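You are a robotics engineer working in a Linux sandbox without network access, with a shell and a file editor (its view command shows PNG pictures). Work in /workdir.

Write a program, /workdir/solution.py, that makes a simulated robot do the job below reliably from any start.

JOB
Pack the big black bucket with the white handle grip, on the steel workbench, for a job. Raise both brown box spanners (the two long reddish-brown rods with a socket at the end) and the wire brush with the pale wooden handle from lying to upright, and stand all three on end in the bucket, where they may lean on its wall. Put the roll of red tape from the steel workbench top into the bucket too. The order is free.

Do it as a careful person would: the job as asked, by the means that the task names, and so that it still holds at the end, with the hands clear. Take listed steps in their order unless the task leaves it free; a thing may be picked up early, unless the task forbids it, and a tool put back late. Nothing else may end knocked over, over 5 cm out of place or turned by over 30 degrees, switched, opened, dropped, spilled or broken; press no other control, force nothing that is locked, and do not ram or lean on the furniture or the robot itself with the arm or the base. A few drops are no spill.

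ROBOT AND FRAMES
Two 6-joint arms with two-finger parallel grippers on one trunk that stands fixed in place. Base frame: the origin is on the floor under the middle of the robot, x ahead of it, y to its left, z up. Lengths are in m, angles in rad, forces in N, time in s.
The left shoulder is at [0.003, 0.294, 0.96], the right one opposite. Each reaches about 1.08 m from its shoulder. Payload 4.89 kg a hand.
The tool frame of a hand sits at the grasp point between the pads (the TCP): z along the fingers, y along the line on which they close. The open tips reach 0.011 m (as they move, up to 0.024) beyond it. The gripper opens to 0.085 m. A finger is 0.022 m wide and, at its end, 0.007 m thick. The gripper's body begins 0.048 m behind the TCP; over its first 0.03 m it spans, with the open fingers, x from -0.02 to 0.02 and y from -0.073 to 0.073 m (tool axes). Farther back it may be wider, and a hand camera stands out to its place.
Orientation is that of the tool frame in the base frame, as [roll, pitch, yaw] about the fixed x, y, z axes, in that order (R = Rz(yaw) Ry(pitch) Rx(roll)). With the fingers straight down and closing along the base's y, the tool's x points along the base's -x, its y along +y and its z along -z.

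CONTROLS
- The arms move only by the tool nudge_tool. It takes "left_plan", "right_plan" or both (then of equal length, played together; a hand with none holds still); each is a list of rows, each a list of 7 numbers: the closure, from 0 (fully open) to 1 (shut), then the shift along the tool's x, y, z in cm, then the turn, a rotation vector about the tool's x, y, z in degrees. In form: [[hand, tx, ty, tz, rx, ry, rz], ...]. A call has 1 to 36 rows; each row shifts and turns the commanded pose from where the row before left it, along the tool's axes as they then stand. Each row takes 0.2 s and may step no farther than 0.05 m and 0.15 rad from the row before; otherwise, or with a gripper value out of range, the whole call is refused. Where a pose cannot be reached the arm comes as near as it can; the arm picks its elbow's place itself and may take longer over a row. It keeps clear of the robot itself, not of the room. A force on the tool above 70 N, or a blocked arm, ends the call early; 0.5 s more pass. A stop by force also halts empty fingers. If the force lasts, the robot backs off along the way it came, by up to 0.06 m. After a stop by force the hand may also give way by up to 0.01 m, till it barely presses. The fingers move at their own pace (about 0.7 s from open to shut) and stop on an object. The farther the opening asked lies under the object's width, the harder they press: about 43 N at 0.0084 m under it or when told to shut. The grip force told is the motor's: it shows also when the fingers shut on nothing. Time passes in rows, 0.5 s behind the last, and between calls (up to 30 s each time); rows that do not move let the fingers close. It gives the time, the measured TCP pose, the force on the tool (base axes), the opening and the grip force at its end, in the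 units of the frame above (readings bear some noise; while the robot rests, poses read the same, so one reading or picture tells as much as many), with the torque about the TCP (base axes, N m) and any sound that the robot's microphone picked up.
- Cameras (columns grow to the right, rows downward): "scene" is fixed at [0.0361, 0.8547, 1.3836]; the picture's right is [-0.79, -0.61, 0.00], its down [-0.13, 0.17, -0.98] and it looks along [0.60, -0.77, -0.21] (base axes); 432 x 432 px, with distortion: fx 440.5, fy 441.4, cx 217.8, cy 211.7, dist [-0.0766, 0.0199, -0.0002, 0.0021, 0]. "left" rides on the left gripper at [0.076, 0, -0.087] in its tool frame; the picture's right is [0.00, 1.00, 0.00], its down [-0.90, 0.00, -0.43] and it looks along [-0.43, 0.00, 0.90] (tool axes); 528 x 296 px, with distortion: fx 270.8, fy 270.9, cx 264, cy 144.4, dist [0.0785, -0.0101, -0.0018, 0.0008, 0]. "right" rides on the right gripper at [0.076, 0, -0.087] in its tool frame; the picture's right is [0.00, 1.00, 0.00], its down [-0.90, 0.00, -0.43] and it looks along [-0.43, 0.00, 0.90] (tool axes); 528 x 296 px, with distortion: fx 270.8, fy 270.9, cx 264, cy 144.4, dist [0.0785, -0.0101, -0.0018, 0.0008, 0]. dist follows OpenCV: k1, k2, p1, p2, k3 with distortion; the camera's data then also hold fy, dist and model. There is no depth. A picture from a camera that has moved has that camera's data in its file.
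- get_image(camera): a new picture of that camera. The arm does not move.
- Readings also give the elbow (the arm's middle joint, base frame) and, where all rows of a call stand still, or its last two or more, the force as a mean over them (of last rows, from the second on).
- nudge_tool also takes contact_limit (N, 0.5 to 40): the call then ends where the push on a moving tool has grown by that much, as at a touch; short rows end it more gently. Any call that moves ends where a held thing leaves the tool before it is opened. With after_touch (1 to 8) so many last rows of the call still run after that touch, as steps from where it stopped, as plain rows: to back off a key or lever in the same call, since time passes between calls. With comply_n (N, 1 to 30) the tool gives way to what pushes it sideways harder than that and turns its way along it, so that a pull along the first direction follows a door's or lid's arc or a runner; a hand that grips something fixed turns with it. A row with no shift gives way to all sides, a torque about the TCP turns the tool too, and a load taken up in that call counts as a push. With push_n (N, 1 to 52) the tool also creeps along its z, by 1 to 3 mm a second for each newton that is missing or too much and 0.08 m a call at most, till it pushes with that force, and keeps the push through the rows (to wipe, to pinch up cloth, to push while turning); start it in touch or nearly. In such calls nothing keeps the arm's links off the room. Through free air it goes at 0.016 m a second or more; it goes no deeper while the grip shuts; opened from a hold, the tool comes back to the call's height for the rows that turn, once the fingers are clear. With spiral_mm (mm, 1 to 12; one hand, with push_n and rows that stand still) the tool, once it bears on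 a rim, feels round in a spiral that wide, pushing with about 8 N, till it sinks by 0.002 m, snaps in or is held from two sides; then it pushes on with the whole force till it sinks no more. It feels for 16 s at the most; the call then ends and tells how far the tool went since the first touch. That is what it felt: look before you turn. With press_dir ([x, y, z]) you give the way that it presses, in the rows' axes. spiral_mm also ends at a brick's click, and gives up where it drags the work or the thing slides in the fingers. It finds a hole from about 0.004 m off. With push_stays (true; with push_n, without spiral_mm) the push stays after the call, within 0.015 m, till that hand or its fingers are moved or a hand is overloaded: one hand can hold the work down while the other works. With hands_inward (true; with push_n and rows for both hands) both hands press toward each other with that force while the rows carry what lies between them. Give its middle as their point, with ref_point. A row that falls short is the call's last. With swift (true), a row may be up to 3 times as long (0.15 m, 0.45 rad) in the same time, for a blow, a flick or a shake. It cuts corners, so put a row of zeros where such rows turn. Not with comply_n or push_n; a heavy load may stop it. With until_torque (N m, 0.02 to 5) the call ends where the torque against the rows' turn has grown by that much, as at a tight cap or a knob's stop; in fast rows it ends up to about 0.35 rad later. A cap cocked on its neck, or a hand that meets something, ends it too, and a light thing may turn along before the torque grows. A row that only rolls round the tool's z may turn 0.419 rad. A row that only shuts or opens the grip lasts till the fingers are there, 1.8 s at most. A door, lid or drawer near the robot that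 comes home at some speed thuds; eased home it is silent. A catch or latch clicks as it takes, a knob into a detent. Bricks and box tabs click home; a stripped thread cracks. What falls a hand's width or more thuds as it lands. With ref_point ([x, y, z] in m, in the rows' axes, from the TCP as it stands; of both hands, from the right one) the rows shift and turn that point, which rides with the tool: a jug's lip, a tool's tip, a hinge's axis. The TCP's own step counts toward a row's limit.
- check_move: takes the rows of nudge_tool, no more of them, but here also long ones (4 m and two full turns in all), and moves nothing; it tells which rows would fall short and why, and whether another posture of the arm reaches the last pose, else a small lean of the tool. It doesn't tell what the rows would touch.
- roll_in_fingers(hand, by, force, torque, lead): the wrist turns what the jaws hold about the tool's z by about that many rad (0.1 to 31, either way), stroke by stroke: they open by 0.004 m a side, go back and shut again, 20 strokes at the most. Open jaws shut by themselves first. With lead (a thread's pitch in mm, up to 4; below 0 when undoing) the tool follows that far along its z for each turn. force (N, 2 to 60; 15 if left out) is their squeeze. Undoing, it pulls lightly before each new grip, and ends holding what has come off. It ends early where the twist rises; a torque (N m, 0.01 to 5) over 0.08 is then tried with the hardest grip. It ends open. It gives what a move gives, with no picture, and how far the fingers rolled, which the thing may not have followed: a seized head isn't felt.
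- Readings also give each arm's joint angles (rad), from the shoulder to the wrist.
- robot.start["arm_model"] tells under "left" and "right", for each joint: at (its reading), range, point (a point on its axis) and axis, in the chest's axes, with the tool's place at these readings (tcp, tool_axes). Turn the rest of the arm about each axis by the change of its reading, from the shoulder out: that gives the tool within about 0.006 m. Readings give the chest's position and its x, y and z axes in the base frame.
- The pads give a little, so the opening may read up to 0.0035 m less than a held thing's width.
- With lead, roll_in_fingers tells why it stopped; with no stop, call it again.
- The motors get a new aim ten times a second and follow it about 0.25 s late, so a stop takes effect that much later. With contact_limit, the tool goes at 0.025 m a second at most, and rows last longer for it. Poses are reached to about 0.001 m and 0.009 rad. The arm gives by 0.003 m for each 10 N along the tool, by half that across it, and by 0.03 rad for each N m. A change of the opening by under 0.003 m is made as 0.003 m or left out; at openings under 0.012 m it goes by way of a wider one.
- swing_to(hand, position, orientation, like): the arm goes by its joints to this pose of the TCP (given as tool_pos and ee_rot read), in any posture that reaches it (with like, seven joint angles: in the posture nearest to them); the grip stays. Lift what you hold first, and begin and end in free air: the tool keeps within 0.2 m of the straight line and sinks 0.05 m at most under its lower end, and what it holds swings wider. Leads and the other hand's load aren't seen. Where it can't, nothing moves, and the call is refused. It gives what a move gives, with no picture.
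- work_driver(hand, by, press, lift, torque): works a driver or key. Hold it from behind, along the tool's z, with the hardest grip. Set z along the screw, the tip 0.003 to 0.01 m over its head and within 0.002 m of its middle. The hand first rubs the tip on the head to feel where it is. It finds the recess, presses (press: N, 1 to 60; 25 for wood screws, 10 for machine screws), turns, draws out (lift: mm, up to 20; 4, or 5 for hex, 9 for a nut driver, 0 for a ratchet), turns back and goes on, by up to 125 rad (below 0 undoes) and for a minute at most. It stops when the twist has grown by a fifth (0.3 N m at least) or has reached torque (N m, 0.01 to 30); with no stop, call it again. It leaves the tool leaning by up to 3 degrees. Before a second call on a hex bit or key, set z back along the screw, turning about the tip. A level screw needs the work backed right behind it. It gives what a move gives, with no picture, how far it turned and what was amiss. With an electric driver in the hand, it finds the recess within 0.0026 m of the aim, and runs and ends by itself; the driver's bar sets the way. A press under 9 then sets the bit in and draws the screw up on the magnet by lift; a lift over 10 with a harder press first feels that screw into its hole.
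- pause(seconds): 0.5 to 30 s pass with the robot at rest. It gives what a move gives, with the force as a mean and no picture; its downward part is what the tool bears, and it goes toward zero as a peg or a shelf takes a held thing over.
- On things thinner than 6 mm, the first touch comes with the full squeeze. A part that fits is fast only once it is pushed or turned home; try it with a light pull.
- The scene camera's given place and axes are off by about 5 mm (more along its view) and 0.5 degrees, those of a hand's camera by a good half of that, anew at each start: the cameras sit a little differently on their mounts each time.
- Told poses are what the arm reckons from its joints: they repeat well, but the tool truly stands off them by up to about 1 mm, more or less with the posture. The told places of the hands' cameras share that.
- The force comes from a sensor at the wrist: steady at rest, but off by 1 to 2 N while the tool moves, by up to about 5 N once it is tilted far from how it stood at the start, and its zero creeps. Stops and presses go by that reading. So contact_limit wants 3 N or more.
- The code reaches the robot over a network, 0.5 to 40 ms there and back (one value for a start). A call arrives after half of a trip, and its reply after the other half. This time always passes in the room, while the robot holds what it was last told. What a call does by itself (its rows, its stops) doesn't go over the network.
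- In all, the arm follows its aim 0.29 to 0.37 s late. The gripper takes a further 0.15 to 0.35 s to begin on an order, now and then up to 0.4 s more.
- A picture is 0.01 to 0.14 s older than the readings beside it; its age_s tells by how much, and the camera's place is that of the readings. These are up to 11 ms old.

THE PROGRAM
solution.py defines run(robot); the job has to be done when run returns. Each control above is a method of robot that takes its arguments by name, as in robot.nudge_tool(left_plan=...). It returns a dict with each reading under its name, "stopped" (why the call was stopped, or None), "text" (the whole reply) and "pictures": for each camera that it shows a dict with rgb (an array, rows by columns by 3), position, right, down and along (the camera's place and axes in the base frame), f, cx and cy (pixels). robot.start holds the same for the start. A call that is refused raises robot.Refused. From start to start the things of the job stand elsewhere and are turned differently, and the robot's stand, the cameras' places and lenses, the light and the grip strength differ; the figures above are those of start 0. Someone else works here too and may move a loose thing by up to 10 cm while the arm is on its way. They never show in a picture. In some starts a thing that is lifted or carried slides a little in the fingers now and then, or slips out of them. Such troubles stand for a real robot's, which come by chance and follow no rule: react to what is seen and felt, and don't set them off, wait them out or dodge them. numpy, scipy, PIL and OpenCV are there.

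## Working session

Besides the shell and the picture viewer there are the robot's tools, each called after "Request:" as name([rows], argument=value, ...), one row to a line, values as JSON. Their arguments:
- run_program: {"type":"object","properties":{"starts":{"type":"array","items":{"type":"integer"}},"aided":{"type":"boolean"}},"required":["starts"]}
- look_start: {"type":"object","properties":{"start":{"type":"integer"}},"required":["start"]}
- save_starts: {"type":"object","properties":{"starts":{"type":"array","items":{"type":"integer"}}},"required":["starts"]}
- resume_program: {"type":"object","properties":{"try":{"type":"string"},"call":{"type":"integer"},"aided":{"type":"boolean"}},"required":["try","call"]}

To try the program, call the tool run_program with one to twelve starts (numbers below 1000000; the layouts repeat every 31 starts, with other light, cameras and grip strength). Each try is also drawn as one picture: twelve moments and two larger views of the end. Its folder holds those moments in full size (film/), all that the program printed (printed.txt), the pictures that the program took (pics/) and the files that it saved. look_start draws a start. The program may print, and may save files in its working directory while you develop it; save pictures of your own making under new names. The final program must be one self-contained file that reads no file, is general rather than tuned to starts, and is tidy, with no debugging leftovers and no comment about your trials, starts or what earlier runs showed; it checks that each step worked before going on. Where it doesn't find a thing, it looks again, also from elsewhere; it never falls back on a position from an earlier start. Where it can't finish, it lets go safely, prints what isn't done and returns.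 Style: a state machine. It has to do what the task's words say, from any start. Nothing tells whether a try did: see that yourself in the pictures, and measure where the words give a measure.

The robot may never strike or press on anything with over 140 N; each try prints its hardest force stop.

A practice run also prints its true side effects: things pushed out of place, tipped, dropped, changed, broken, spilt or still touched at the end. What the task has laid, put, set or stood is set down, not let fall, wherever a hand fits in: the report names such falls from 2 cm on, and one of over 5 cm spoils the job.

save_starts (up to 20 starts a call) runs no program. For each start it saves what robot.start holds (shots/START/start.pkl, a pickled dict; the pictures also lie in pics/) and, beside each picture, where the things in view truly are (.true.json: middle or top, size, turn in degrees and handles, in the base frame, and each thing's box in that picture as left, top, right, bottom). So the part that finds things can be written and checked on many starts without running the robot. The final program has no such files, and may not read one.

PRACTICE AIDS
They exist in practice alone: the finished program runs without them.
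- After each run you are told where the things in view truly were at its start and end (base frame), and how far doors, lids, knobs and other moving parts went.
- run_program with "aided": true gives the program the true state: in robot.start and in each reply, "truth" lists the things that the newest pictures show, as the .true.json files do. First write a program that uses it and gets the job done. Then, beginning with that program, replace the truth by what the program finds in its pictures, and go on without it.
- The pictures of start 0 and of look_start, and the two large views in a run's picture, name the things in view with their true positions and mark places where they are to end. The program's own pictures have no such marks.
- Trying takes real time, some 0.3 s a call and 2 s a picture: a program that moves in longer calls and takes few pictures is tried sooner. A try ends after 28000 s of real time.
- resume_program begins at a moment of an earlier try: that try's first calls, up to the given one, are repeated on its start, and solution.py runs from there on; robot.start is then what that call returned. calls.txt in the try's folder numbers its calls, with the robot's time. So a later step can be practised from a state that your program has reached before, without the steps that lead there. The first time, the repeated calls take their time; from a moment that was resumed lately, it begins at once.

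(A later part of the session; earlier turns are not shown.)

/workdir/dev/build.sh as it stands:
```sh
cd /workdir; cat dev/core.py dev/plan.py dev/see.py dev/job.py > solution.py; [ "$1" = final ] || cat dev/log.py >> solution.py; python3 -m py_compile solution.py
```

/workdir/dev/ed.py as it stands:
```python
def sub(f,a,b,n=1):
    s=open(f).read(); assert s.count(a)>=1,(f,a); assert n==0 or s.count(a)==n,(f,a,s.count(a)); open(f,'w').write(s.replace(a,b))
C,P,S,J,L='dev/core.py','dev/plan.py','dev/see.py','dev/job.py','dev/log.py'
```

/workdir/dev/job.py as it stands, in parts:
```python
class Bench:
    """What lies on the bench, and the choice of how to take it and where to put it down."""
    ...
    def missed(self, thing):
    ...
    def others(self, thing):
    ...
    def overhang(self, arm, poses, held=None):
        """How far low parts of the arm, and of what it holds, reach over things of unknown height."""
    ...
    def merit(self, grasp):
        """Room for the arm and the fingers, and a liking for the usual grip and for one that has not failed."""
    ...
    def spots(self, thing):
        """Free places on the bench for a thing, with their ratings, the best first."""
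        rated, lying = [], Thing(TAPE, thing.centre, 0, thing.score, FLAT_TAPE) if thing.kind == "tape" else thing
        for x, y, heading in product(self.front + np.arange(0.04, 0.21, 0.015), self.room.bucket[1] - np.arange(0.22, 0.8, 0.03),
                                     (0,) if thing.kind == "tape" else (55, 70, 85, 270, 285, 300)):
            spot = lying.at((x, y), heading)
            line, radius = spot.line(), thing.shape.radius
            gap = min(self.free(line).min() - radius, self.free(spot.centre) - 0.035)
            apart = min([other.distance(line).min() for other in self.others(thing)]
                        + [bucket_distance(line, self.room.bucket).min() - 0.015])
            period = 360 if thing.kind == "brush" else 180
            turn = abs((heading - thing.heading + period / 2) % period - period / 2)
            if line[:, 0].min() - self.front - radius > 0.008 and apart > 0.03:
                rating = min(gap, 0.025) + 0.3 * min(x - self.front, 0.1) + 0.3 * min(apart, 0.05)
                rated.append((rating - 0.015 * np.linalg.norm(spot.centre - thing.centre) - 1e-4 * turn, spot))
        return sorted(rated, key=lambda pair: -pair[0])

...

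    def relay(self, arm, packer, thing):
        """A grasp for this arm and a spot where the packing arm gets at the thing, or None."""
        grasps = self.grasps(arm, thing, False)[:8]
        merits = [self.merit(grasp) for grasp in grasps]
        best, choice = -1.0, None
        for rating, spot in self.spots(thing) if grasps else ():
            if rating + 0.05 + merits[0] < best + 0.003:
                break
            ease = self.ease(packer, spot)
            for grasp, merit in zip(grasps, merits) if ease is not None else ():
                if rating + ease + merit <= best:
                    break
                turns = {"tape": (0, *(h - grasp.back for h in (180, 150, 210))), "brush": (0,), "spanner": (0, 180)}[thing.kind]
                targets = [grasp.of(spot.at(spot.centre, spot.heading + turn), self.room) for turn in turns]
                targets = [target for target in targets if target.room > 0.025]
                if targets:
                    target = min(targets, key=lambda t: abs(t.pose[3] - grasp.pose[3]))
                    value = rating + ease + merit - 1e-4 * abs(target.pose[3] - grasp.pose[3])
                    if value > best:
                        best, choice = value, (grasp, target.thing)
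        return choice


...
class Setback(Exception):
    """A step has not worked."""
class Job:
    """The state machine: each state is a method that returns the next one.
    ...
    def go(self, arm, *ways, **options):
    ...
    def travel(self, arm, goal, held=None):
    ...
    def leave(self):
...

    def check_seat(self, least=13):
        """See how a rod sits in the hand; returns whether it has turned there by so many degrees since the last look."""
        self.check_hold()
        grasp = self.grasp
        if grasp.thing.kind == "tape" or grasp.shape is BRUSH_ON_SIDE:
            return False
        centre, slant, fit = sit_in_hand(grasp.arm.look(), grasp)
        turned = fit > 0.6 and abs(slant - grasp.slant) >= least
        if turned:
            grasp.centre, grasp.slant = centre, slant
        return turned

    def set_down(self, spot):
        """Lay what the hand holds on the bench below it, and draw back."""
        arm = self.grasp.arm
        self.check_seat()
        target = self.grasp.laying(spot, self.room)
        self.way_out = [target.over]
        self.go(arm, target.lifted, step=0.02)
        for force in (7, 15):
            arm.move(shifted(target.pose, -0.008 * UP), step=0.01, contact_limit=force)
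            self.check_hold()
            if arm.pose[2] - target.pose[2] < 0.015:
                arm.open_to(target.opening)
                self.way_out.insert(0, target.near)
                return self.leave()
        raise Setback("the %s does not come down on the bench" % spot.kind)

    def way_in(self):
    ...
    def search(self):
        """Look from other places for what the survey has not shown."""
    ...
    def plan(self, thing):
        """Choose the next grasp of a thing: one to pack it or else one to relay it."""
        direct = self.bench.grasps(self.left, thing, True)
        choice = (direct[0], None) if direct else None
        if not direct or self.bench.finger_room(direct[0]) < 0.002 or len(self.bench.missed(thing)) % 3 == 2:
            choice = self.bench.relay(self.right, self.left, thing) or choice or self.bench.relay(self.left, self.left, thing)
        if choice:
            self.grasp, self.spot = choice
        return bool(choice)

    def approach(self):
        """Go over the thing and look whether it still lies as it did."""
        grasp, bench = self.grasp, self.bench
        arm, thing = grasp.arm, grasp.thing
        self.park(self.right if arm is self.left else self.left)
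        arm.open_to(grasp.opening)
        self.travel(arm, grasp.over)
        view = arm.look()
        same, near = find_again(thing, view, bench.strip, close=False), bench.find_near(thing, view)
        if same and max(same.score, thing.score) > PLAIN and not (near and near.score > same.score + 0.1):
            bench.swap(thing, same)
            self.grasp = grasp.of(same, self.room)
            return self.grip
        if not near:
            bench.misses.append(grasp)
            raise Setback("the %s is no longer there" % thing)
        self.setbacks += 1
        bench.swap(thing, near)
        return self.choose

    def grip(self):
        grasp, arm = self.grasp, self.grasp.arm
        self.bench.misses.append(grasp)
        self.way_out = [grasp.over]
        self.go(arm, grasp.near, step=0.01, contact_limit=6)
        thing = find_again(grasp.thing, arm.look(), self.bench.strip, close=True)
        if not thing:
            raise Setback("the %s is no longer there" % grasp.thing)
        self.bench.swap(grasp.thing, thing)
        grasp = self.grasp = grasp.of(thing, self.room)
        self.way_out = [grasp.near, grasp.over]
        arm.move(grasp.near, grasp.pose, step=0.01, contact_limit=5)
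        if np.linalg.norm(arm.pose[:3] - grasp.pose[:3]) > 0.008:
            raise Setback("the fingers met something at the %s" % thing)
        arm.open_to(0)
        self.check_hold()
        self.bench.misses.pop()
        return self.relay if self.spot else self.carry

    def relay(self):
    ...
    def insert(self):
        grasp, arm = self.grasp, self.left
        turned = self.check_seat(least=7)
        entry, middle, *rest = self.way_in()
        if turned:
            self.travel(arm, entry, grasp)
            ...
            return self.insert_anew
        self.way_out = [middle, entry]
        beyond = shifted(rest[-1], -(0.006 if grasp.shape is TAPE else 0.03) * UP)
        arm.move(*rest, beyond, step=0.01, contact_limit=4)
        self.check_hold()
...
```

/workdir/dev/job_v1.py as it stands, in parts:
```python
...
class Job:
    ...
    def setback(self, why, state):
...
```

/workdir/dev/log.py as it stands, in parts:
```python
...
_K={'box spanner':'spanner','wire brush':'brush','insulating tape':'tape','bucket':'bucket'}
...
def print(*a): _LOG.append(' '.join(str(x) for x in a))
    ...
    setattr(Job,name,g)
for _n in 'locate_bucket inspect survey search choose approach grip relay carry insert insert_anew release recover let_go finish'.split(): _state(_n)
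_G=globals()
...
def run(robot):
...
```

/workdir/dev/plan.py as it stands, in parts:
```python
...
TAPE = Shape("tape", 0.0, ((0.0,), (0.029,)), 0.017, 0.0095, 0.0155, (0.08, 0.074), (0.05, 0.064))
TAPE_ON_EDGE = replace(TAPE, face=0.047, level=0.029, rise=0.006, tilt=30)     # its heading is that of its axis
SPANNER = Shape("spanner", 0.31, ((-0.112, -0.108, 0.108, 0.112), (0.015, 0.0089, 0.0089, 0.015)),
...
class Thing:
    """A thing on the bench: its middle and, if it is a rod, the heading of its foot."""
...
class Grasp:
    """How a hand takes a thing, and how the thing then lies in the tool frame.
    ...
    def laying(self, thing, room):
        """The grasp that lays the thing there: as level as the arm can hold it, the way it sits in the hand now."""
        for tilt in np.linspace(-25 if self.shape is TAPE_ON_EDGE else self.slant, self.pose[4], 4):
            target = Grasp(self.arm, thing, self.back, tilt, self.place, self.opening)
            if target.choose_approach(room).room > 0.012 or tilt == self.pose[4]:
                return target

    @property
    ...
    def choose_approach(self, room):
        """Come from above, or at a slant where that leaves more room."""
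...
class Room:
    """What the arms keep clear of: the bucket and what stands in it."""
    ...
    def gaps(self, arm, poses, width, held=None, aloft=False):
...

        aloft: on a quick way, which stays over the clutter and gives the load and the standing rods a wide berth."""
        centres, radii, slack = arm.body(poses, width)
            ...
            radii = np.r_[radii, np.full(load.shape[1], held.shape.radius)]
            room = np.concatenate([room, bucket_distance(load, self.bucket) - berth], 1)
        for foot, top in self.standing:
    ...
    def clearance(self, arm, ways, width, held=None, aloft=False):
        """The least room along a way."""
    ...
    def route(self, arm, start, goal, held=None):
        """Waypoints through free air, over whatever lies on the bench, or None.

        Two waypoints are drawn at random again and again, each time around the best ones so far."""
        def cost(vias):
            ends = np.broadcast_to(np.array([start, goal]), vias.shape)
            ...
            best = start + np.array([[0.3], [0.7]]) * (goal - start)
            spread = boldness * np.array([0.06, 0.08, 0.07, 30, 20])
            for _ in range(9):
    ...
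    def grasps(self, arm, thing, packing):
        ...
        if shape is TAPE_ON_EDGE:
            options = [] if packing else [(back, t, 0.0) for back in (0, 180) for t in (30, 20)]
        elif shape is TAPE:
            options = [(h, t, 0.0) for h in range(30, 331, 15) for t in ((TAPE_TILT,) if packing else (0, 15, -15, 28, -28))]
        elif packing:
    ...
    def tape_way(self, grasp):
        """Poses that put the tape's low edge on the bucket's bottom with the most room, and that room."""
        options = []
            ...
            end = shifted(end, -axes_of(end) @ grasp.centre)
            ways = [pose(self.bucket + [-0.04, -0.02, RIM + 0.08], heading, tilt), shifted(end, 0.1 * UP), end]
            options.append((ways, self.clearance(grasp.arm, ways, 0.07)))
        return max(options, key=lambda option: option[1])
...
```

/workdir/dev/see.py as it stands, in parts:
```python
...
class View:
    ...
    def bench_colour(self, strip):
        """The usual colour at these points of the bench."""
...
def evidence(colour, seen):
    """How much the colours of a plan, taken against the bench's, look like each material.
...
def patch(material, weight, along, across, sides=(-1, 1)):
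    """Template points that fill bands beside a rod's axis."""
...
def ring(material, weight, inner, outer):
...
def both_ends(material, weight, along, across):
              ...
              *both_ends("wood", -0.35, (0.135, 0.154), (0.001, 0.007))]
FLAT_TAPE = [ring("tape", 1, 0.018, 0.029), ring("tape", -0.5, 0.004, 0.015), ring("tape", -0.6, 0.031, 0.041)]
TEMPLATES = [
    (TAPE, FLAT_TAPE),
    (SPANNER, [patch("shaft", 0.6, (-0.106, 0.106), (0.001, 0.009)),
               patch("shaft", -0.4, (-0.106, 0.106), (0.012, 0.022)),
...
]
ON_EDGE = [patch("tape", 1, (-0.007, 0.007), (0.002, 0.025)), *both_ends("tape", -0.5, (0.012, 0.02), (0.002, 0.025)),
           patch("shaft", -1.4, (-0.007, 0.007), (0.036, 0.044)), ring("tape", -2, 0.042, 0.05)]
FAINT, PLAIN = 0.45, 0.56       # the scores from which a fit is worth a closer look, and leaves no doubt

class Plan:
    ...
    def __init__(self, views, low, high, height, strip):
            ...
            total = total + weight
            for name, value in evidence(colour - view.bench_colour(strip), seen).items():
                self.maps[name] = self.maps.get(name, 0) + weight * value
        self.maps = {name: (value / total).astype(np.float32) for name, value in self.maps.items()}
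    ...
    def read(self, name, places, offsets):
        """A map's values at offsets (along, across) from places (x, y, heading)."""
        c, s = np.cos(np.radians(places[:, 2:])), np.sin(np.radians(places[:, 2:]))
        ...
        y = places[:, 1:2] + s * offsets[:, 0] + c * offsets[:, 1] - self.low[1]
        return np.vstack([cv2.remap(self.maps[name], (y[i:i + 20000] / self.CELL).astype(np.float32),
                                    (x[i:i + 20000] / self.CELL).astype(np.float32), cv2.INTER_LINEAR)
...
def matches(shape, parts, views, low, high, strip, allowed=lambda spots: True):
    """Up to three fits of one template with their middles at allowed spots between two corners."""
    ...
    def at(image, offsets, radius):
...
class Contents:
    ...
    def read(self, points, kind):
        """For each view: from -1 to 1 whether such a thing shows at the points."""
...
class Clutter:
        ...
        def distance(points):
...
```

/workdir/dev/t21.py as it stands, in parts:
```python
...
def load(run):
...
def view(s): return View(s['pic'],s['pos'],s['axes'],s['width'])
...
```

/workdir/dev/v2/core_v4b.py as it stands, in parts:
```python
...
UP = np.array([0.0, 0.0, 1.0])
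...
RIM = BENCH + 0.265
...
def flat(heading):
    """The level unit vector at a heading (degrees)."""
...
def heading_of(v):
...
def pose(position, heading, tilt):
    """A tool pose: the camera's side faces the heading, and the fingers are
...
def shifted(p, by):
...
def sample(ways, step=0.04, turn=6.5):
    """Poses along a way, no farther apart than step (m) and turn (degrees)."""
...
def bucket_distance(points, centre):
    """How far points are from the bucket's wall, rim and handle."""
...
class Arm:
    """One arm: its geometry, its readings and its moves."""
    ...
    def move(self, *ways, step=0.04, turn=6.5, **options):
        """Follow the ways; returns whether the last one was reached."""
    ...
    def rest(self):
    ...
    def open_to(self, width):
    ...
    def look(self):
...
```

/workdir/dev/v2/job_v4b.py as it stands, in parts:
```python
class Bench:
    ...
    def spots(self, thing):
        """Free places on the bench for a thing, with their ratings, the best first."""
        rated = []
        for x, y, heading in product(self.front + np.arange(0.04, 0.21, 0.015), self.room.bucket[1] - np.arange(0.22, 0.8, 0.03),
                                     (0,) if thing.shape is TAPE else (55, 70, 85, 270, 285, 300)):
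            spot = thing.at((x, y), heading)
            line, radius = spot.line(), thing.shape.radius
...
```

```bash
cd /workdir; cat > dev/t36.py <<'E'
exec(open('dev/t21.py').read().split("if __name__")[0])
import glob
class R: start=pickle.load(open(sorted(glob.glob('shots/*/start.pkl'))[0],'rb'))
arms=[Arm(R,'right'),Arm(R,'left')]
room=Room(np.array([.711,.361,0]))
for xy in[(.706,.147),(.70,.05),(.78,-.3)]:
  print(xy)
  for arm in arms:
    for h in range(0,360,30):
        th=Thing(TAPE_ON_EDGE,xy,h)
        r=[Grasp(arm,th,0,t,0,.08).choose_approach(room).room for t in(40,30,15,0,-15,-28)]
        if max(r)>.012: print('  ',arm.name,h,''.join('%5.0f'%(1000*max(x,-.001)) for x in r))
E
python3 dev/t36.py
```

```text
(0.706, 0.147)
   right 0    27   26   21   15   -1   -1
   right 60    36   21   -1   -1   -1   -1
   right 90    36   18   -1   -1   -1   -1
   right 120    36   22    4   -1   -1   -1
   right 150    -1   -1   23   15   -1   -1
   right 180    -1   -1   -1   15   21   26
   right 210    -1   -1   -1   15   38   47
   right 240    -1   -1   -1   14   34   49
   right 270    -1   -1   -1   10   33   51
   right 300    -1   -1   -1   15   35   49
   right 330    -1   -1   -1   15   23   -1
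(0.7, 0.05)
   right 0    76   80   79   78   56   -1
   right 60   121  108   81   58   52   -1
   right 90   128  105   74   45   39   -1
   right 120   118  109   84   62   46   20
   right 150    43   69   40   86   76   69
   right 180    -1   -1   76   78   79   80
   right 210    -1   -1   86   88   95  100
   right 240    -1   -1   57   92  116  122
   right 270    -1   -1   52   86  114  131
   right 300    -1   14   63   93  116  119
   right 330    64   68   76   86   40   84
   left 0    29    9   -1   -1   -1   -1
   left 30    63   37   -1   -1   -1   -1
   left 60    85   54    6   -1   -1   -1
   left 90    89   60   11   -1   -1   -1
   left 120    -1   46    7   -1   -1   -1
   left 210    -1   -1   -1   -1   -1   32
   left 240    -1   -1   -1   -1    6   48
   left 270    -1   -1   -1   -1   11   54
   left 300    -1   -1   -1   -1    7   44
(0.78, -0.3)
   right 30   116  125  124  111   88   63
   right 60   205  243  279  290  222   91
   right 90   202  238  277  290  276  244
   right 120   114  180  281  290  279  251
   right 150    49  114  171  290  286  276
   right 180    -1   86  119  290  290  290
   right 210    -1   55  138  290  286  274
   right 240   121   71  222  290  279  249
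   right 270   200  238  276  290  277  245
   right 300   208  245  279  290  269  194
   right 330    97  107  107   95   74   45
   left 300    39   -1   -1   -1   -1   -1
```

```bash
cd /workdir; python3 - <<'E'
exec(open('dev/ed.py').read())
sub(S,'''ON_EDGE = [patch("tape", 1, (-0.007, 0.007), (0.002, 0.025)), *both_ends("tape", -0.5, (0.012, 0.02), (0.002, 0.025)),
           patch("shaft", -1.4, (-0.007, 0.007), (0.036, 0.044)), ring("tape", -2, 0.042, 0.05)]
''','''ON_EDGE = [("tape", 0.8, np.array([(side, *(0.0275 * flat(a)[:2])) for side in (-0.008, 0.008) for a in np.arange(0.0, 360, 9)])),
           ring("shaft", -2, 0.046, 0.054)]
''')
sub(S,'''            for name, value in evidence(colour - view.bench_colour(strip), seen).items():
''','''            parallax = dict(parallax_x=-rays[..., 0] / rays[..., 2], parallax_y=-rays[..., 1] / rays[..., 2])
            for name, value in dict(evidence(colour - view.bench_colour(strip), seen), **parallax).items():
''')
sub(S,'''        """A map's values at offsets (along, across) from places (x, y, heading)."""''','''        """A map's values at offsets (along, across, and perhaps up) from places (x, y, heading)."""''')
sub(S,'''        return np.vstack([cv2.remap(self.maps[name], (y[i''','''        if offsets.shape[1] == 3:
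            x, y = (v + offsets[:, 2] * self.read("parallax_" + axis, places, np.zeros((1, 2))) for v, axis in zip((x, y), "xy"))
        return np.vstack([cv2.remap(self.maps[name], (y[i''')
sub(P,'replace(TAPE, face=0.047, level=0.029, rise=0.006, tilt=30)','replace(TAPE, face=0.029, level=0.029, rise=0.006, tilt=30)')
sub(P,'''for back in (0, 180) for t in (30, 20)]''','''for back in (0, 180) for t in (30, 15, -15, -28)]''')
sub(P,'''        """The grasp that lays the thing there: as level as the arm can hold it, the way it sits in the hand now."""
        for tilt in np.linspace(-25 if self.shape is TAPE_ON_EDGE else self.slant, self.pose[4], 4):
''','''        """The grasp that lays the thing there: as level as the arm can hold it, the way it sits in the hand now.

        A tape taken on its edge is tipped far enough to settle on its face."""
        level = self.slant if self.shape is not TAPE_ON_EDGE else -28 if self.pose[4] > 0 else 36
        for tilt in np.linspace(level, self.pose[4], 4):
''')
E
sh dev/build.sh; python3 dev/t33.py 017 016_start1 | cut -c1-420
cat > dev/t37.py <<'E'
exec(open('dev/t21.py').read().split("if __name__")[0])
for r in sys.argv[1:]:
  S,b=load(r); o=[]
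  for s in S[:45]:
    T=[t for t in s['truth'] if t['name']=='insulating tape']
    if not T or abs(T[0]['centre'][1]-b.room.bucket[1])<.12 or s['state'] not in('survey','search','approach','grip'): continue
    t=T[0]; c=np.array(t['centre']); v=view(s); ray=s['pic']['position']-c
    f=matches(TAPE_ON_EDGE,ON_EDGE,[v],c-.1,c+.1,b.strip)[:1]; g=matches(TAPE,FLAT_TAPE,[v],c-.1,c+.1,b.strip)[:1]
    if f or g: o.append('%d a%.0f:'%(s['n'],np.degrees(np.arccos(ray[2]/np.linalg.norm(ray))))+''.join(' E%.2f'%x.score+(' d%.0f h%.0f'%(1000*np.linalg.norm(x.centre[:2]-c[:2]),(x.heading-t['yaw'])%180-90) if t['tilt']>30 else '') for x in f)+''.join(' F%.2f'%x.score for x in g))
  print(r,' | '.join(o))
E
python3 dev/t37.py 017_start110 017_start102 017_start106
```

```text
016_start16 
016_start18 
016_start19 
017_start101 
017_start102 
017_start103 
017_start104 
017_start105 
017_start106 
017_start107 
017_start108 
017_start109 
017_start110 68su E0.80[d1 h81] E0.79[d3 h90] E0.76[d2 h98] | 79se E0.71[d3 h86] E0.70[d3 h96] E0.69[d2 h76] | 125su E0.80[d2 h82] E0.79[d2 h90] E0.76[d3 h98] | 136se E0.70[d3 h86] E0.68[d3 h76] E0.68[d2 h101] | 183su E0.79[d2 h82] E0.79[d2 h90] E0.75[d3 h98] | 194se E0.68[d4 h94] E0.68[d1 h80] E0.65[d3 h104]
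017_start111 
017_start113 
017_start110 14 a40: E0.60 F0.64 | 16 a31: E0.68 F0.61 | 19 a35: E0.59 F0.69 | 21 a57: F0.66 | 27 a45: E0.71 F0.70 | 32 a40: E0.69 F0.70 | 34 a44: F0.70 | 47 a14: E0.56 F0.79 | 49 a35: F0.64 | 66 a39: E0.80 d1 h-9 | 68 a27: E0.80 d4 h2 F0.46 | 74 a30: E0.80 d1 h-9 | 77 a18: E0.80 d4 h7 | 123 a39: E0.80 d1 h-9 | 125 a27: E0.80 d4 h1 F0.46 | 131 a30: E0.80 d1 h-9 | 134 a19: E0.80 d1 h-9
017_start102 14 a41: E0.67 F0.68 | 16 a32: E0.67 F0.63 | 19 a37: E0.51 F0.69 | 21 a46: F0.68 | 34 a19: E0.50 F0.80 | 36 a34: E0.46 F0.78 | 46 a32: E0.55 F0.68 | 48 a21: E0.58 F0.71 | 51 a15: E0.56 F0.79 | 53 a27: E0.46 F0.75 | 66 a19: E0.58 F0.79 | 68 a35: E0.46 F0.71
017_start106 14 a38: E0.63 F0.62 | 16 a17: E0.59 F0.75 | 19 a29: E0.58 F0.74 | 21 a45: F0.55 | 34 a19: E0.60 F0.67 | 36 a33: E0.58 F0.57
```

```bash
cd /workdir; python3 - <<'E'
exec(open('dev/ed.py').read())
sub(S,'''(side, *(0.0275 * flat(a)[:2])) for side in (-0.008, 0.008)''','''(side, *(0.029 * flat(a)[:2])) for side in (-0.0095, 0.0095)''')
sub(J,'''        if same and max(same.score, thing.score) > PLAIN and not (near and near.score > same.score + 0.1):
''','''        if same and near and (near.score > same.score + 0.1 or (near.shape, same.shape) == (TAPE, TAPE_ON_EDGE)):
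            same = None
        if same and max(same.score, thing.score) > PLAIN:
''')
E
sh dev/build.sh; python3 dev/t37.py 017_start110
```

```text
017_start110 14 a40: E0.67 F0.64 | 16 a31: E0.62 F0.61 | 19 a35: E0.49 F0.69 | 21 a57: F0.66 | 27 a45: E0.59 F0.70 | 32 a40: E0.52 F0.70 | 34 a44: F0.70 | 47 a14: E0.51 F0.79 | 49 a35: F0.64 | 66 a39: E0.80 d2 h-1 | 68 a27: E0.80 d2 h-1 F0.46 | 74 a30: E0.80 d2 h-1 | 77 a18: E0.80 d2 h3 | 123 a39: E0.80 d1 h-1 | 125 a27: E0.79 d2 h-1 F0.46 | 131 a30: E0.80 d2 h-1 | 134 a19: E0.80 d1 h3
```

Request:
resume_program(try="017_start110", call=55, aided=true)

```text
start 110: the program ran to its end; ended at 894 s after 329 calls; force stops 0; side effects: tape on the floor; picture: runs/019_start110/film.png
truly, at the start (base frame, m): box spanner middle [0.81, -0.415, 0.865], turned -90.0 degrees; bucket middle [0.71, 0.36, 0.982], turned -90.0 degrees; box spanner middle [0.81, -0.085, 0.865], turned -90.0 degrees; wire brush middle [0.682, -0.139, 0.87], turned 53.0 degrees; insulating tape middle [0.755, 0.166, 0.859], turned -141.0 degrees; bucket handle middle [0.577, 0.36, 1.088], turned to 93.0 degrees (shut 93.0, open -93.0)
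truly, at the end (base frame, m): box spanner middle [0.711, 0.447, 1.006], turned -90.0 degrees; bucket middle [0.71, 0.36, 0.982], turned -90.0 degrees; box spanner middle [0.757, 0.288, 1.007], turned 123.0 degrees; wire brush middle [0.802, 0.385, 0.985], turned -164.0 degrees; insulating tape middle [-0.285, -0.594, 0.009], turned -77.0 degrees; bucket handle middle [0.577, 0.36, 1.088], turned to 93.0 degrees (shut 93.0, open -93.0)
truly, parts that move: bucket handle turns from 93 (shut) to -93 (open) degrees: 93 at the start, 93 to 93 on the way, 93 at the end; bench vice jaw slides from 0 (shut) to 80 (open) mm: 60 at the start, 60 to 60 on the way, 60 at the end; ball valve lever turns from 0 (shut) to 90 (open) degrees: 0 at the start, 0 to 0 on the way, 0 at the end; carton flap turns from -90 (shut) to 172 (open) degrees: 125.5 at the start, 20 to 125.5 on the way, 125.5 at the end; carton flap turns from -90 (shut) to 172 (open) degrees: 115.6 at the start, 115.6 to 115.6 on the way, 115.6 at the end; carton flap turns from -90 (shut) to 172 (open) degrees: 125.5 at the start, 125.5 to 125.5 on the way, 125.5 at the end; bench vice screw turns from 0 (shut) to 4800 (open) degrees: 3600 at the start, 3600 to 3600 on the way, 3600 at the end
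packed 3 setbacks 3
```

```bash
cd /workdir; sed -n 10,60p runs/019_start110/log.txt
```

```text
[8 145s] find_bucket [0.713  0.3601] 0.58
[8 145s] == survey
[15 156s] look_for ['tape EDGE (0.705 0.149) 20 s0.78', 'tape EDGE (0.706 0.149) 29 s0.74', 'tape EDGE (0.705 0.148) 11 s0.73']
[15 156s] look_for ['spanner (0.811 -0.414) 90 s0.71', 'spanner (0.811 -0.082) 89 s0.63']
[15 156s] look_for ['brush (0.681 -0.141) 51 s0.85']
[15 156s] == choose
[15 156s] plan right tape EDGE (0.705 0.149) 20 s0.78 [  0.705   0.149   0.885 200.2   -15.   ] place 0.0 open 0.08 room 0.032 fingers 0.018 -> tape (0.710 -0.009) 30 s0.78
[15 156s] == approach
[18 162s] find_again over tape EDGE (0.710 0.152) 22 s0.73 [4. 3.]
[18 162s] look_for ['tape EDGE (0.710 0.151) 19 s0.73', 'tape EDGE (0.709 0.152) 35 s0.64', 'tape EDGE (0.711 0.152) 182 s0.64', 'tape (0.709 0.151) 0 s0.52']
[18 162s] == grip
[20 169s] find_again close tape EDGE (0.714 0.153) 22 s0.71 [4. 2.]
[22 174s] open_to width 0.0576 at [  0.714   0.153   0.886 201.668 -15.011]
[22 174s] == relay
   !! call 24 stopped in row 4 (right hand): the held thing left the tool; [0.7099, -0.0088, 1.0644] [0.3, 0.0, -0.4]
   ~~ call 24 ['heard: thud']
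Setback: stopped in row 4 (right hand): the held thing left the tool; the commanded pose is now the measured one
[24 179s] == recover
   ~~ call 25 ['heard: thud']
[26 182s] == survey
      T 28 brush [0.688, -0.145, 0.87] yaw 54.0 tilt 0 [0.85, 0.89]
      T 28 tape [-0.285, -0.594, 0.009] yaw -77.0 tilt 0 [0.0, 0.019]
[32 189s] look_for []
[32 189s] look_for ['spanner (0.811 -0.413) 90 s0.71', 'spanner (0.808 -0.083) 91 s0.63']
[32 189s] look_for ['brush (0.687 -0.147) 55 s0.84']
[32 189s] == search
[43 208s] look_for []
[43 208s] look_for ['spanner (0.812 -0.413) 90 s0.72', 'spanner (0.811 -0.082) 90 s0.60']
[43 208s] look_for ['brush (0.688 -0.148) 55 s0.84']
[43 208s] look_for []
[43 208s] look_for ['spanner (0.811 -0.413) 90 s0.70', 'spanner (0.811 -0.082) 89 s0.60']
[43 208s] look_for ['brush (0.687 -0.147) 54 s0.83']
[43 208s] == choose
[43 208s] plan right spanner (0.811 -0.082) 89 s0.60 [  0.811  -0.082   0.879 269.4    20.   ] place 0.0 open 0.044 room 0.068 fingers 0.016 -> spanner (0.755 -0.309) 90 s0.60
[43 208s] == approach
[47 226s] find_again over spanner (0.811 -0.084) 90 s0.82 [-1. -2.]
[47 226s] look_for ['spanner (0.811 -0.078) 90 s0.83']
[47 226s] == grip
[49 233s] find_again close spanner (0.811 -0.084) 90 s0.85 [0. 0.]
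[51 238s] open_to width 0.0184 at [  0.811  -0.084   0.879 270.244  19.996]
[51 238s] == relay
   !! call 52 stopped in row 4 (right hand): the held thing left the tool; [0.81, -0.0845, 0.9626] [0.4, -0.3, 0.1]
Setback: stopped in row 4 (right hand): the held thing left the tool; the commanded pose is now the measured one
[52 239s] == recover
[55 244s] == survey
[61 251s] look_for []
[61 251s] look_for ['spanner (0.812 -0.420) 90 s0.72', 'spanner (0.808 -0.083) 91 s0.65']
[61 251s] look_for ['brush (0.687 -0.147) 54 s0.83']
[61 251s] == search
[72 270s] look_for []
[72 270s] look_for ['spanner (0.812 -0.418) 90 s0.73', 'spanner (0.811 -0.082) 90 s0.63']
```

```bash
cd /workdir; cat > dev/t38.py <<'E'
import re,glob,sys,numpy as np
n=0
for f in sorted(sum([glob.glob('runs/%s_*/log.txt'%p) for p in sys.argv[1:]],[])):
    L=open(f).read().split('\n'); st=kind=None; run=f.split('/')[1]; n+=1
    for i,l in enumerate(L):
        m=re.match(r'\[(\d+) \d+s\] == (\w+)',l)
        if m: st=m[2]
        m=re.match(r'\[(\d+) \d+s\] find_again close (\w+)',l)
        if m: kind=m[2]
        m=re.search(r'the held thing left.*?\[(.*?)\]',l)
        if m and 'call' in l or m and 'touch' in l:
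            p=np.array(eval(m[1])); T=[re.search(r'\[(.*?)\] yaw \S+ tilt (\d+)',x) for x in L[i:i+25] if re.match(r'\s+T \d+ '+kind,x)]
            q=np.array(eval(T[0][1])) if T else None
            print(run[1:3]+run[9:],kind,st,np.round(p,2),'h %.2f'%(p[2]-.875),'->',T and (np.round(q-p,2)[:2].tolist(),round(float(q[2]),3),T[0][2]))
print(n,'runs')
E
python3 dev/t38.py 012 013 014 015 016 017 018 019
```

```text
160 brush relay [ 0.75 -0.26  0.98] h 0.10 -> ([-0.0, 0.05], 0.868, '178')
1616 tape carry [ 0.63 -0.19  1.03] h 0.16 -> ([-0.01, -0.01], 0.859, '0')
1620 spanner carry [ 0.75 -0.02  1.  ] h 0.13 -> ([0.01, 0.02], 1.054, '2')
1622 spanner relay [ 0.85 -0.44  1.07] h 0.19 -> ([-0.01, -0.0], 0.865, '0')
1622 spanner carry [ 0.78 -0.21  1.06] h 0.19 -> ([-0.04, -0.03], 0.865, '180')
1628 tape carry [ 0.71 -0.12  0.99] h 0.12 -> ([-0.01, -0.01], 0.859, '0')
1628 spanner carry [ 0.74 -0.32  0.97] h 0.10 -> ([-0.01, 0.0], 1.054, '1')
1628 spanner relay [ 0.85 -0.09  0.99] h 0.11 -> ([-0.02, 0.01], 0.865, '108')
1630 spanner relay [ 0.84 -0.47  0.95] h 0.08 -> ([-0.09, 0.14], 1.053, '2')
1630 spanner relay [ 0.86 -0.14  0.99] h 0.12 -> []
1630 spanner carry [ 0.72 -0.28  1.07] h 0.19 -> ([0.01, -0.03], 0.865, '0')
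1630 brush relay [ 0.77 -0.16  1.08] h 0.21 -> ([-0.01, 0.03], 0.864, '83')
17105 spanner carry [0.77 0.03 0.95] h 0.08 -> ([0.01, 0.03], 0.865, '0')
17109 spanner relay [ 0.76 -0.4   0.96] h 0.08 -> ([-0.06, 0.04], 0.949, '1')
17109 spanner carry [ 0.76 -0.24  0.98] h 0.10 -> ([-0.02, -0.03], 0.865, '108')
17110 tape carry [0.68 0.21 1.25] h 0.38 -> ([0.02, -0.06], 0.879, '90')
17113 tape carry [ 0.71 -0.05  0.96] h 0.09 -> []
17113 tape carry [ 0.69 -0.03  1.05] h 0.18 -> ([0.02, 0.0], 0.859, '0')
17113 tape carry [0.69 0.12 1.24] h 0.36 -> ([-0.03, -0.11], 0.859, '0')
19110 tape relay [ 0.71 -0.01  1.06] h 0.19 -> ([-0.99, -0.59], 0.009, '0')
19110 spanner relay [ 0.81 -0.08  0.96] h 0.09 -> ([-0.06, -0.23], 0.949, '0')
19110 spanner carry [ 0.73 -0.26  1.05] h 0.18 -> ([0.06, -0.03], 0.865, '180')
34 runs
```

```bash
cd /workdir; cat > dev/t39.py <<'E'
import glob,re
exec(open('dev/t21.py').read().split("if __name__")[0])
for r in sorted(sum([glob.glob('runs/%s*'%p) for p in sys.argv[1:]],[])):
    R={x['n']:x for x in pickle.load(open(r+'/reads.pkl','rb'))}; S={s['n']:s for s in pickle.load(open(r+'/shots.pkl','rb'))}
    for l in open(r+'/log.txt'):
        m=re.match(r'\[(\d+) \d+s\] find_again close (\w+)',l)
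        if not m or m[2]=='tape': continue
        n=int(m[1]); a=S[n]['cam']
        if n+3 not in R or R[n+3]['stopped'] or R[n+3]['state'] not in('relay','carry'): continue
        x0,x1=R[n-1],R[n+3]; ax=S[n]['axes']
        F=np.array(x1[a+'_wrist_force'])-x0[a+'_wrist_force']; M=np.array(x1[a+'_moment'])-x0[a+'_moment']
        fw=np.cross(ax[:,1],-UP)
        t=min([t for t in S[n]['truth'] if _K[t['name']]==m[2]],key=lambda t:np.linalg.norm(t['centre']-S[n]['pos'])) if (_K:={'box spanner':'spanner','wire brush':'brush','insulating tape':'tape','bucket':'bucket'}) and S[n]['truth'] else None
        print(r[6:8]+r[14:],n,a,m[2],'F',np.round(F,1),'My %.3f'%(M@np.cross(UP,fw)),'true middle ahead %.3f'%((np.array(t['centre'])-R[n+2][a+'_tool_pos'])@fw) if t else '', 'raw',x0[a+'_moment'])
E
python3 dev/t39.py 018 019
```

```text
18110 20 right spanner F [-0.1 -0.2 -5.1] My 0.030 true middle ahead 0.007 raw [0.07, 0.03, 0.01]
18110 36 left spanner F [ 0.4  0.2 -5. ] My 0.000 true middle ahead 0.020 raw [-0.08, 0.06, -0.06]
18110 65 right spanner F [-0.2 -0.4 -4.7] My -0.040 true middle ahead 0.001 raw [-0.09, 0.05, 0.04]
18110 81 left spanner F [ 0.   0.2 -4.7] My 0.030 true middle ahead 0.022 raw [-0.08, 0.07, -0.05]
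18110 112 left brush F [ 0.   0.2 -1.2] My 0.122 true middle ahead 0.054 raw [0.04, 0.02, 0.07]
19110 78 right spanner F [ 0.4  0.1 -4.9] My -0.030 true middle ahead 0.007 raw [0.09, -0.03, 0.02]
19110 94 left spanner F [ 0.5 -0.2 -4.8] My 0.040 true middle ahead 0.023 raw [-0.1, 0.02, -0.04]
19110 135 right spanner F [-0.1  0.6 -4.9] My 0.070 true middle ahead -0.000 raw [-0.13, 0.0, 0.01]
19110 188 right spanner F [ 0.3 -0.3 -4.7] My 0.019 true middle ahead 0.007 raw [0.04, -0.07, 0.02]
19110 204 left spanner F [ 0.5  0.  -4.6] My 0.050 true middle ahead 0.020 raw [-0.18, 0.04, -0.06]
19110 245 left brush F [ 0.9  0.1 -1.5] My 0.125 true middle ahead 0.053 raw [-0.01, -0.1, -0.05]
```

```bash
cd /workdir; python3 - <<'E'
exec(open('dev/ed.py').read())
# undo the relay special cases for the tape on its edge
sub(P,'''        """The grasp that lays the thing there: as level as the arm can hold it, the way it sits in the hand now.

        A tape taken on its edge is tipped far enough to settle on its face."""
        level = self.slant if self.shape is not TAPE_ON_EDGE else -28 if self.pose[4] > 0 else 36
        for tilt in np.linspace(level, self.pose[4], 4):
''','''        """The grasp that lays the thing there: as level as the arm can hold it, the way it sits in the hand now."""
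        for tilt in np.linspace(self.slant, self.pose[4], 4):
''')
sub(J,'''        rated, lying = [], Thing(TAPE, thing.centre, 0, thing.score, FLAT_TAPE) if thing.kind == "tape" else thing
''','''        rated = []
''')
sub(J,'''(0,) if thing.kind == "tape" else (55, 70, 85, 270, 285, 300)):
            spot = lying.at((x, y), heading)''','''(0,) if thing.shape is TAPE else (55, 70, 85, 270, 285, 300)):
            spot = thing.at((x, y), heading)''')
sub(S,'''FLAT_TAPE = [ring("tape", 1, 0.018, 0.029), ring("tape", -0.5, 0.004, 0.015), ring("tape", -0.6, 0.031, 0.041)]
TEMPLATES = [
    (TAPE, FLAT_TAPE),
''','''TEMPLATES = [
    (TAPE, [ring("tape", 1, 0.018, 0.029), ring("tape", -0.5, 0.004, 0.015), ring("tape", -0.6, 0.031, 0.041)]),
''')
sub(P,'''            options = [] if packing else [(back, t, 0.0) for back in (0, 180) for t in (30, 15, -15, -28)]''',
'''            options = [(back, t, 0.0) for back in (0, 180) for t in (36, 15, -15, -28)]''')
sub(P,'''replace(TAPE, face=0.029, level=0.029, rise=0.006, tilt=30)''','''replace(TAPE, face=0.029, level=0.029, rise=0.006)''')
sub(J,'''    def relay(self, arm, packer, thing):''','''    def tipping(self, grasp):
        """For a tape on its edge: a pose close by at which it leans far enough to settle on its face, and a rating."""
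        thing, options = grasp.thing, [(None, -1.0)]
        for tilt, shift in product((36, 15, 0, -28), (0, 0.04, 0.08)):
            end = pose(grasp.pose[:3] + shift * flat(heading_of(thing.centre - self.room.bucket)) + 0.003 * UP, grasp.pose[3], tilt)
            way, turn = sample([grasp.pose, end]), abs(tilt - grasp.pose[4])
            room = self.room.clearance(grasp.arm, [grasp.pose, end, shifted(end, 0.19 * UP)], grasp.opening)
            free = min([self.free(way[:, :3]).min(), end[0] - self.front] + [other.distance(way[:, :3]).min() for other in self.others(thing)])
            if turn > 26 and room > 0.008:
                options.append((end, 1e-3 * min(turn, 50) + min(room, 0.03) + 2 * min(free, 0.05) - 0.1 * shift
                                - self.overhang(grasp.arm, way) + self.merit(grasp)))
        return max(options, key=lambda option: option[1])

    def relay(self, arm, packer, thing):''')
sub(J,'''        """Choose the next grasp of a thing: one to pack it or else one to relay it."""
''','''        """Choose the next grasp of a thing: one to lay it flat, to pack it or else to relay it."""
        if thing.shape is TAPE_ON_EDGE:
            grasps = [grasp for arm in (self.right, self.left) for grasp in self.bench.grasps(arm, thing, False)
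                      if self.bench.tipping(grasp)[0] is not None]
            self.grasp = max(grasps, key=lambda grasp: self.bench.tipping(grasp)[1], default=self.grasp)
            return bool(grasps)
''')
sub(J,'''        return self.relay if self.spot else self.carry
''','''        return self.lay_flat if grasp.shape is TAPE_ON_EDGE else self.relay if self.spot else self.carry

    def lay_flat(self):
        """Tip the tape from its edge onto its face; the next survey tells whether that has worked."""
        grasp, arm = self.grasp, self.grasp.arm
        end = self.bench.tipping(grasp)[0]
        if end is not None:
            self.way_out = [shifted(end, 0.19 * UP)]
            self.go(arm, shifted(grasp.pose, 0.003 * UP), end, step=0.01, turn=4)
            arm.move(shifted(end, -0.01 * UP), step=0.005, contact_limit=5)
        arm.open_to(grasp.opening)
        self.leave()
        self.bench.misses.append(grasp)
        self.setbacks += 1
        return self.survey
''')
# level carry of the tape
sub(P,'''        """Poses that put the tape's low edge on the bucket's bottom with the most room, and that room."""''',
'''        """Poses that bring the tape in level and put its low edge on the bucket's bottom with the most room, and that room."""''')
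sub(P,'''            ways = [pose(self.bucket + [-0.04, -0.02, RIM + 0.08], heading, tilt), shifted(end, 0.1 * UP), end]
''','''            ways = [pose(self.bucket + [-0.04, -0.02, RIM + 0.075], heading, t) for t in (grasp.slant, tilt)] + [shifted(end, 0.1 * UP), end]
''')
sub(P,'''            room = np.concatenate([room, bucket_distance(load, self.bucket) - berth], 1)''','''            room = np.concatenate([room, bucket_distance(load, self.bucket) - berth * (held.shape is not TAPE)], 1)''')
sub(P,'''gives the load and the standing rods a wide berth''','''gives rods, held or standing, a wide berth''')
sub(P,'''            spread = boldness * np.array([0.06, 0.08, 0.07, 30, 20])''','''            spread = boldness * np.array([0.06, 0.08, 0.07, 30, 0 if held and held.shape is TAPE and boldness < 2 else 20])''')
sub(P,'''each time around the best ones so far."""''','''each time around the best ones so far.
        The tape is kept level if that can be done."""''')
sub(J,'''        self.way_out = [middle, entry]
''','''        self.way_out = [*rest[-2::-1], middle, entry]
''')
# a held rod that does not look as it should
sub(J,'''    def check_seat(self, least=13):
        """See how a rod sits in the hand; returns whether it has turned there by so many degrees since the last look."""''',
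'''    def check_seat(self, least=13, strict=False):
        """See how a rod sits in the hand; returns whether it has turned there by so many degrees since the last look.

        strict: a rod that does not look the way it was to be held is a setback."""''')
sub(J,'''        turned = fit > 0.6 and''','''        if strict and fit < 0.6:
            self.bench.misses.append(grasp)
            raise Setback("the %s does not sit in the hand as it should" % grasp.thing.kind)
        turned = fit > 0.6 and''')
sub(J,'''        self.leave()
        self.check_seat()
        self.travel(self.left''','''        self.leave()
        self.check_seat(strict=not self.bench.missed(self.grasp.thing))
        self.travel(self.left''')
sub(L,'''approach grip relay''','''approach grip lay_flat relay''')
E
sh dev/build.sh; cat > dev/t36.py <<'E'
exec(open('dev/t21.py').read().split("if __name__")[0])
import glob,time
class R: start=pickle.load(open(sorted(glob.glob('shots/*/start.pkl'))[0],'rb'))
j=Job(R); j.room=Room(np.array([.711,.361,0])); j.bench=b=Bench(j.room); b.free=lambda p:np.minimum(b.front+.27-p[...,0],p[...,0]-b.front+.01)
for xy in[(.706,.19),(.706,.147),(.66,.1),(.82,.1),(.78,-.3)]:
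    o=[]
    for h in range(0,180,30):
        th=Thing(TAPE_ON_EDGE,xy,h); b.things=[th]; t=time.time()
        if j.plan(th): g=j.grasp; e=b.tipping(g)[0]; o.append('%s%.0f %.0f>%.0f s%.0f'%(g.arm.name[0],g.pose[3],g.pose[4],e[4],100*np.linalg.norm(e[:2]-g.pose[:2])))
        else: o.append('-')
    print(xy,o,'%.1fs'%(time.time()-t))
# level carry
for xy,h in[((.71,-.015),285),((.766,-.038),210),((.68,-.2),240),((.64,-.1),210)]:
    g=Grasp(j.left,Thing(TAPE,xy),h,-14,0,.08).choose_approach(j.room); w,r=j.room.tape_way(g); j.left.reading=dict(R.start,left_gripper_width=.06)
    print(xy,'%.3f %.3f'%(g.room,r),np.round(j.room.route(j.left,g.over,w[0],g),2).tolist())
E
python3 dev/t36.py
```

```text
(0.706, 0.19) ['-', '-', '-', '-', '-', '-'] 0.1s
(0.706, 0.147) ['r180 -28>0 s8', 'r210 -28>0 s8', 'r240 -28>0 s8', 'r270 -28>0 s8', 'r300 -28>15 s8', 'r330 -15>15 s8'] 0.1s
(0.66, 0.1) ['r0 -15>15 s0', 'r210 -15>15 s8', 'r240 -28>0 s0', 'r270 -28>0 s0', 'r120 36>0 s0', 'r330 -28>0 s0'] 0.2s
(0.82, 0.1) ['-', '-', '-', '-', '-', '-'] 0.1s
(0.78, -0.3) ['r180 -15>15 s0', 'r210 15>-28 s0', 'r60 -15>36 s0', 'r90 -15>36 s0', 'r120 -15>36 s0', 'r150 15>-28 s0'] 0.2s
(0.71, -0.015) 0.060 0.005 [[0.68, 0.19, 1.2, 203.53, -14.0], [0.68, 0.23, 1.21, 189.33, -14.0], [0.67, 0.34, 1.19, 153.0, -14.0]]
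(0.766, -0.038) 0.053 0.005 [[0.7, 0.2, 1.21, 171.04, -14.0], [0.67, 0.29, 1.2, 158.36, -14.0], [0.67, 0.34, 1.19, 153.0, -14.0]]
(0.68, -0.2) -0.002 0.005 [[0.66, -0.08, 1.13, 226.07, -14.0], [0.68, 0.17, 1.21, 189.04, -14.0], [0.67, 0.34, 1.19, 153.0, -14.0]]
(0.64, -0.1) 0.133 0.005 [[0.67, 0.06, 1.16, 191.68, -14.0], [0.66, 0.23, 1.21, 167.18, -14.0], [0.67, 0.34, 1.19, 153.0, -14.0]]
```

```bash
cd /workdir; cat > dev/t40.py <<'E'
exec(open('dev/t21.py').read().split("if __name__")[0])
import glob,time
class R: start=pickle.load(open(sorted(glob.glob('shots/*/start.pkl'))[0],'rb'))
j=Job(R)
for bx in (.66,.71):
  j.room=Room(np.array([bx,.361,0])); j.bench=b=Bench(j.room); b.free=lambda p:np.minimum(b.front+.3-p[...,0],p[...,0]-b.front+.05)
  ys=np.arange(.04,.66,.03)
  for x in bx+np.arange(-.08,.19,.03):
    o=''
    for y in ys:
        if np.hypot(x-bx,y-.361)<.133: o+=' '; continue
        th=Thing(TAPE,(x,y)); b.things=[th]
        o+='L' if j.room.grasps(j.left,th,True) else 'r' if j.room.grasps(j.right,th,False) else 'l' if j.room.grasps(j.left,th,False) else '.'
    o+='   '
    for y in ys[:9]:
        if np.hypot(x-bx,y-.361)<.133: o+=' '; continue
        n=0
        for h in range(0,180,45):
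            th=Thing(TAPE_ON_EDGE,(x,y),h); b.things=[th]; n+=j.plan(th)
        o+=str(n)
    print('%.2f'%x,o)
  print()
E
python3 dev/t40.py > v/o1.txt
python3 - <<'E'
exec(open('dev/ed.py').read())
sub(P,'(0, 15, -15, 28, -28))]','(0, 15, -15, 28, -28, 45))]')
sub(P,'for t in (36, 15, -15, -28)]','for t in (48, 36, 15, -15, -28)]')
sub(J,'product((36, 15, 0, -28), (0, 0.04, 0.08))','product((36, 15, 0, -28), (0, 0.04, 0.08, 0.12))')
E
sh dev/build.sh; python3 dev/t40.py > v/o2.txt; paste v/o1.txt v/o2.txt | expand -t 44
```

```text
0.58 LLrrrrr.       .lLLLL   44444410       0.58 LLrrrrr.       .lLLLL   44444410 
0.61 Lrrrrr.        .lLLLL   4444420        0.61 Lrrrrr.        .lLLLL   4444430  
0.64 rrrrrr.         llLLL   4444430        0.64 rrrrrr.         llLLL   4444430  
0.67 rrrrrr.         llLLL   4444330        0.67 rrrrrr.         llLLL   4444430  
0.70 rrrrrr.        .llLLL   4444300        0.70 rrrrrr.        .llLLL   4444310  
0.73 Lrrrrrr        .llLLL   4441000        0.73 Lrrrrrr        .llLLL   4444110  
0.76 rrrrrrr.      ..llLLL   41100000       0.76 rrrrrrr.      ..llLLL   44420000 
0.79 rrrrrrr...  ...llLLLL   100000000      0.79 rrrrrrrr..  ...llLLLL   421000000
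0.82 rrrrrrr........llLLLL   000000000      0.82 rrrrrrrr......lllLLLL   210000000
0.85 rrrrrr........llLLLLL   000000000      0.85 rrrrrrrr......llLLLLL   000000000
                                            
0.63 LLrrrrr.       .lLLLL   44444400       0.63 LLrrrrr.       .lLLLL   44444410 
0.66 Lrrrrr.        .lLLLL   4444420        0.66 Lrrrrr.        .lLLLL   4444430  
0.69 Lrrrrr.         llLLL   4444430        0.69 Lrrrrr.         llLLL   4444430  
0.72 rrrrrr.         llLLL   4444300        0.72 rrrrrr.         llLLL   4444420  
0.75 rrrrrr.        .lLLLL   4440000        0.75 rrrrrr.        .lLLLL   4443110  
0.78 rrrrrrr        .llLLL   4100000        0.78 rrrrrrr        .llLLL   4432000  
0.81 rrrrrrr.      ..lLLLL   00000000       0.81 rrrrrrr.      ..lLLLL   32100000 
0.84 rrrrrr....  ....lLLLL   000000000      0.84 rrrrrrr...  ...llLLLL   200000000
0.87 rrrrr...........lLLLL   000000000      0.87 rrrrrrr.......lllLLLL   000000000
0.90 rrrr...........lLLLLL   000000000      0.90 rrrrrr........llLLLLL   000000000
                                            
```

```bash
cd /workdir; python3 - <<'E'
exec(open('dev/ed.py').read())
sub(J,'''        for tilt, shift in product((36, 15, 0, -28), (0, 0.04, 0.08, 0.12)):
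            end = pose(grasp.pose[:3] + shift * flat(heading_of(thing.centre - self.room.bucket)) + 0.003 * UP, grasp.pose[3], tilt)
''','''        into_the_open = flat(heading_of(self.room.bucket + [0, -0.45, 0] - thing.centre))
        for tilt, shift in product((36, 15, 0, -28), (0, 0.05, 0.1, 0.16)):
            end = pose(grasp.pose[:3] + shift * into_the_open + 0.003 * UP, grasp.pose[3], tilt)
''')
E
sh dev/build.sh; python3 dev/t40.py | tail -11
```

```text
0.63 LLrrrrr.       .lLLLL   44444400 
0.66 Lrrrrr.        .lLLLL   4444430  
0.69 Lrrrrr.         llLLL   4444430  
0.72 rrrrrr.         llLLL   4444420  
0.75 rrrrrr.        .lLLLL   4443210  
0.78 rrrrrrr        .llLLL   4443210  
0.81 rrrrrrr.      ..lLLLL   44332110 
0.84 rrrrrrr...  ...llLLLL   433321000
0.87 rrrrrrr.......lllLLLL   333310000
0.90 rrrrrr........llLLLLL   332100000
```

Request:
resume_program(try="017_start110", call=55, aided=true)

```text
start 110: the program ran to its end; ended at 664 s after 223 calls; force stops 0; side effects: none; picture: runs/020_start110/film.png
truly, at the start (base frame, m): box spanner middle [0.81, -0.415, 0.865], turned -90.0 degrees; bucket middle [0.71, 0.36, 0.982], turned -90.0 degrees; box spanner middle [0.81, -0.085, 0.865], turned -90.0 degrees; wire brush middle [0.682, -0.139, 0.87], turned 53.0 degrees; insulating tape middle [0.755, 0.166, 0.859], turned -141.0 degrees; bucket handle middle [0.577, 0.36, 1.088], turned to 93.0 degrees (shut 93.0, open -93.0)
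truly, at the end (base frame, m): box spanner middle [0.713, 0.448, 1.007], turned -92.0 degrees; bucket middle [0.71, 0.361, 0.982], turned -90.0 degrees; box spanner middle [0.759, 0.289, 1.007], turned 125.0 degrees; wire brush middle [0.799, 0.386, 0.984], turned -165.0 degrees; insulating tape middle [0.676, 0.348, 0.863], turned -109.0 degrees; bucket handle middle [0.578, 0.36, 1.088], turned to 93.0 degrees (shut 93.0, open -93.0)
truly, parts that move: bucket handle turns from 93 (shut) to -93 (open) degrees: 93 at the start, 93 to 93 on the way, 93 at the end; bench vice jaw slides from 0 (shut) to 80 (open) mm: 60 at the start, 60 to 60 on the way, 60 at the end; ball valve lever turns from 0 (shut) to 90 (open) degrees: 0 at the start, 0 to 0 on the way, 0 at the end; carton flap turns from -90 (shut) to 172 (open) degrees: 115.6 at the start, 20 to 115.6 on the way, 20 at the end; bench vice screw turns from 0 (shut) to 4800 (open) degrees: 3600 at the start, 3600 to 3600 on the way, 3600 at the end; carton flap turns from -90 (shut) to 172 (open) degrees: 115.6 at the start, 115.6 to 115.6 on the way, 115.6 at the end; carton flap turns from -90 (shut) to 172 (open) degrees: 125.5 at the start, 125.5 to 125.5 on the way, 125.5 at the end
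packed 4 setbacks 8
```

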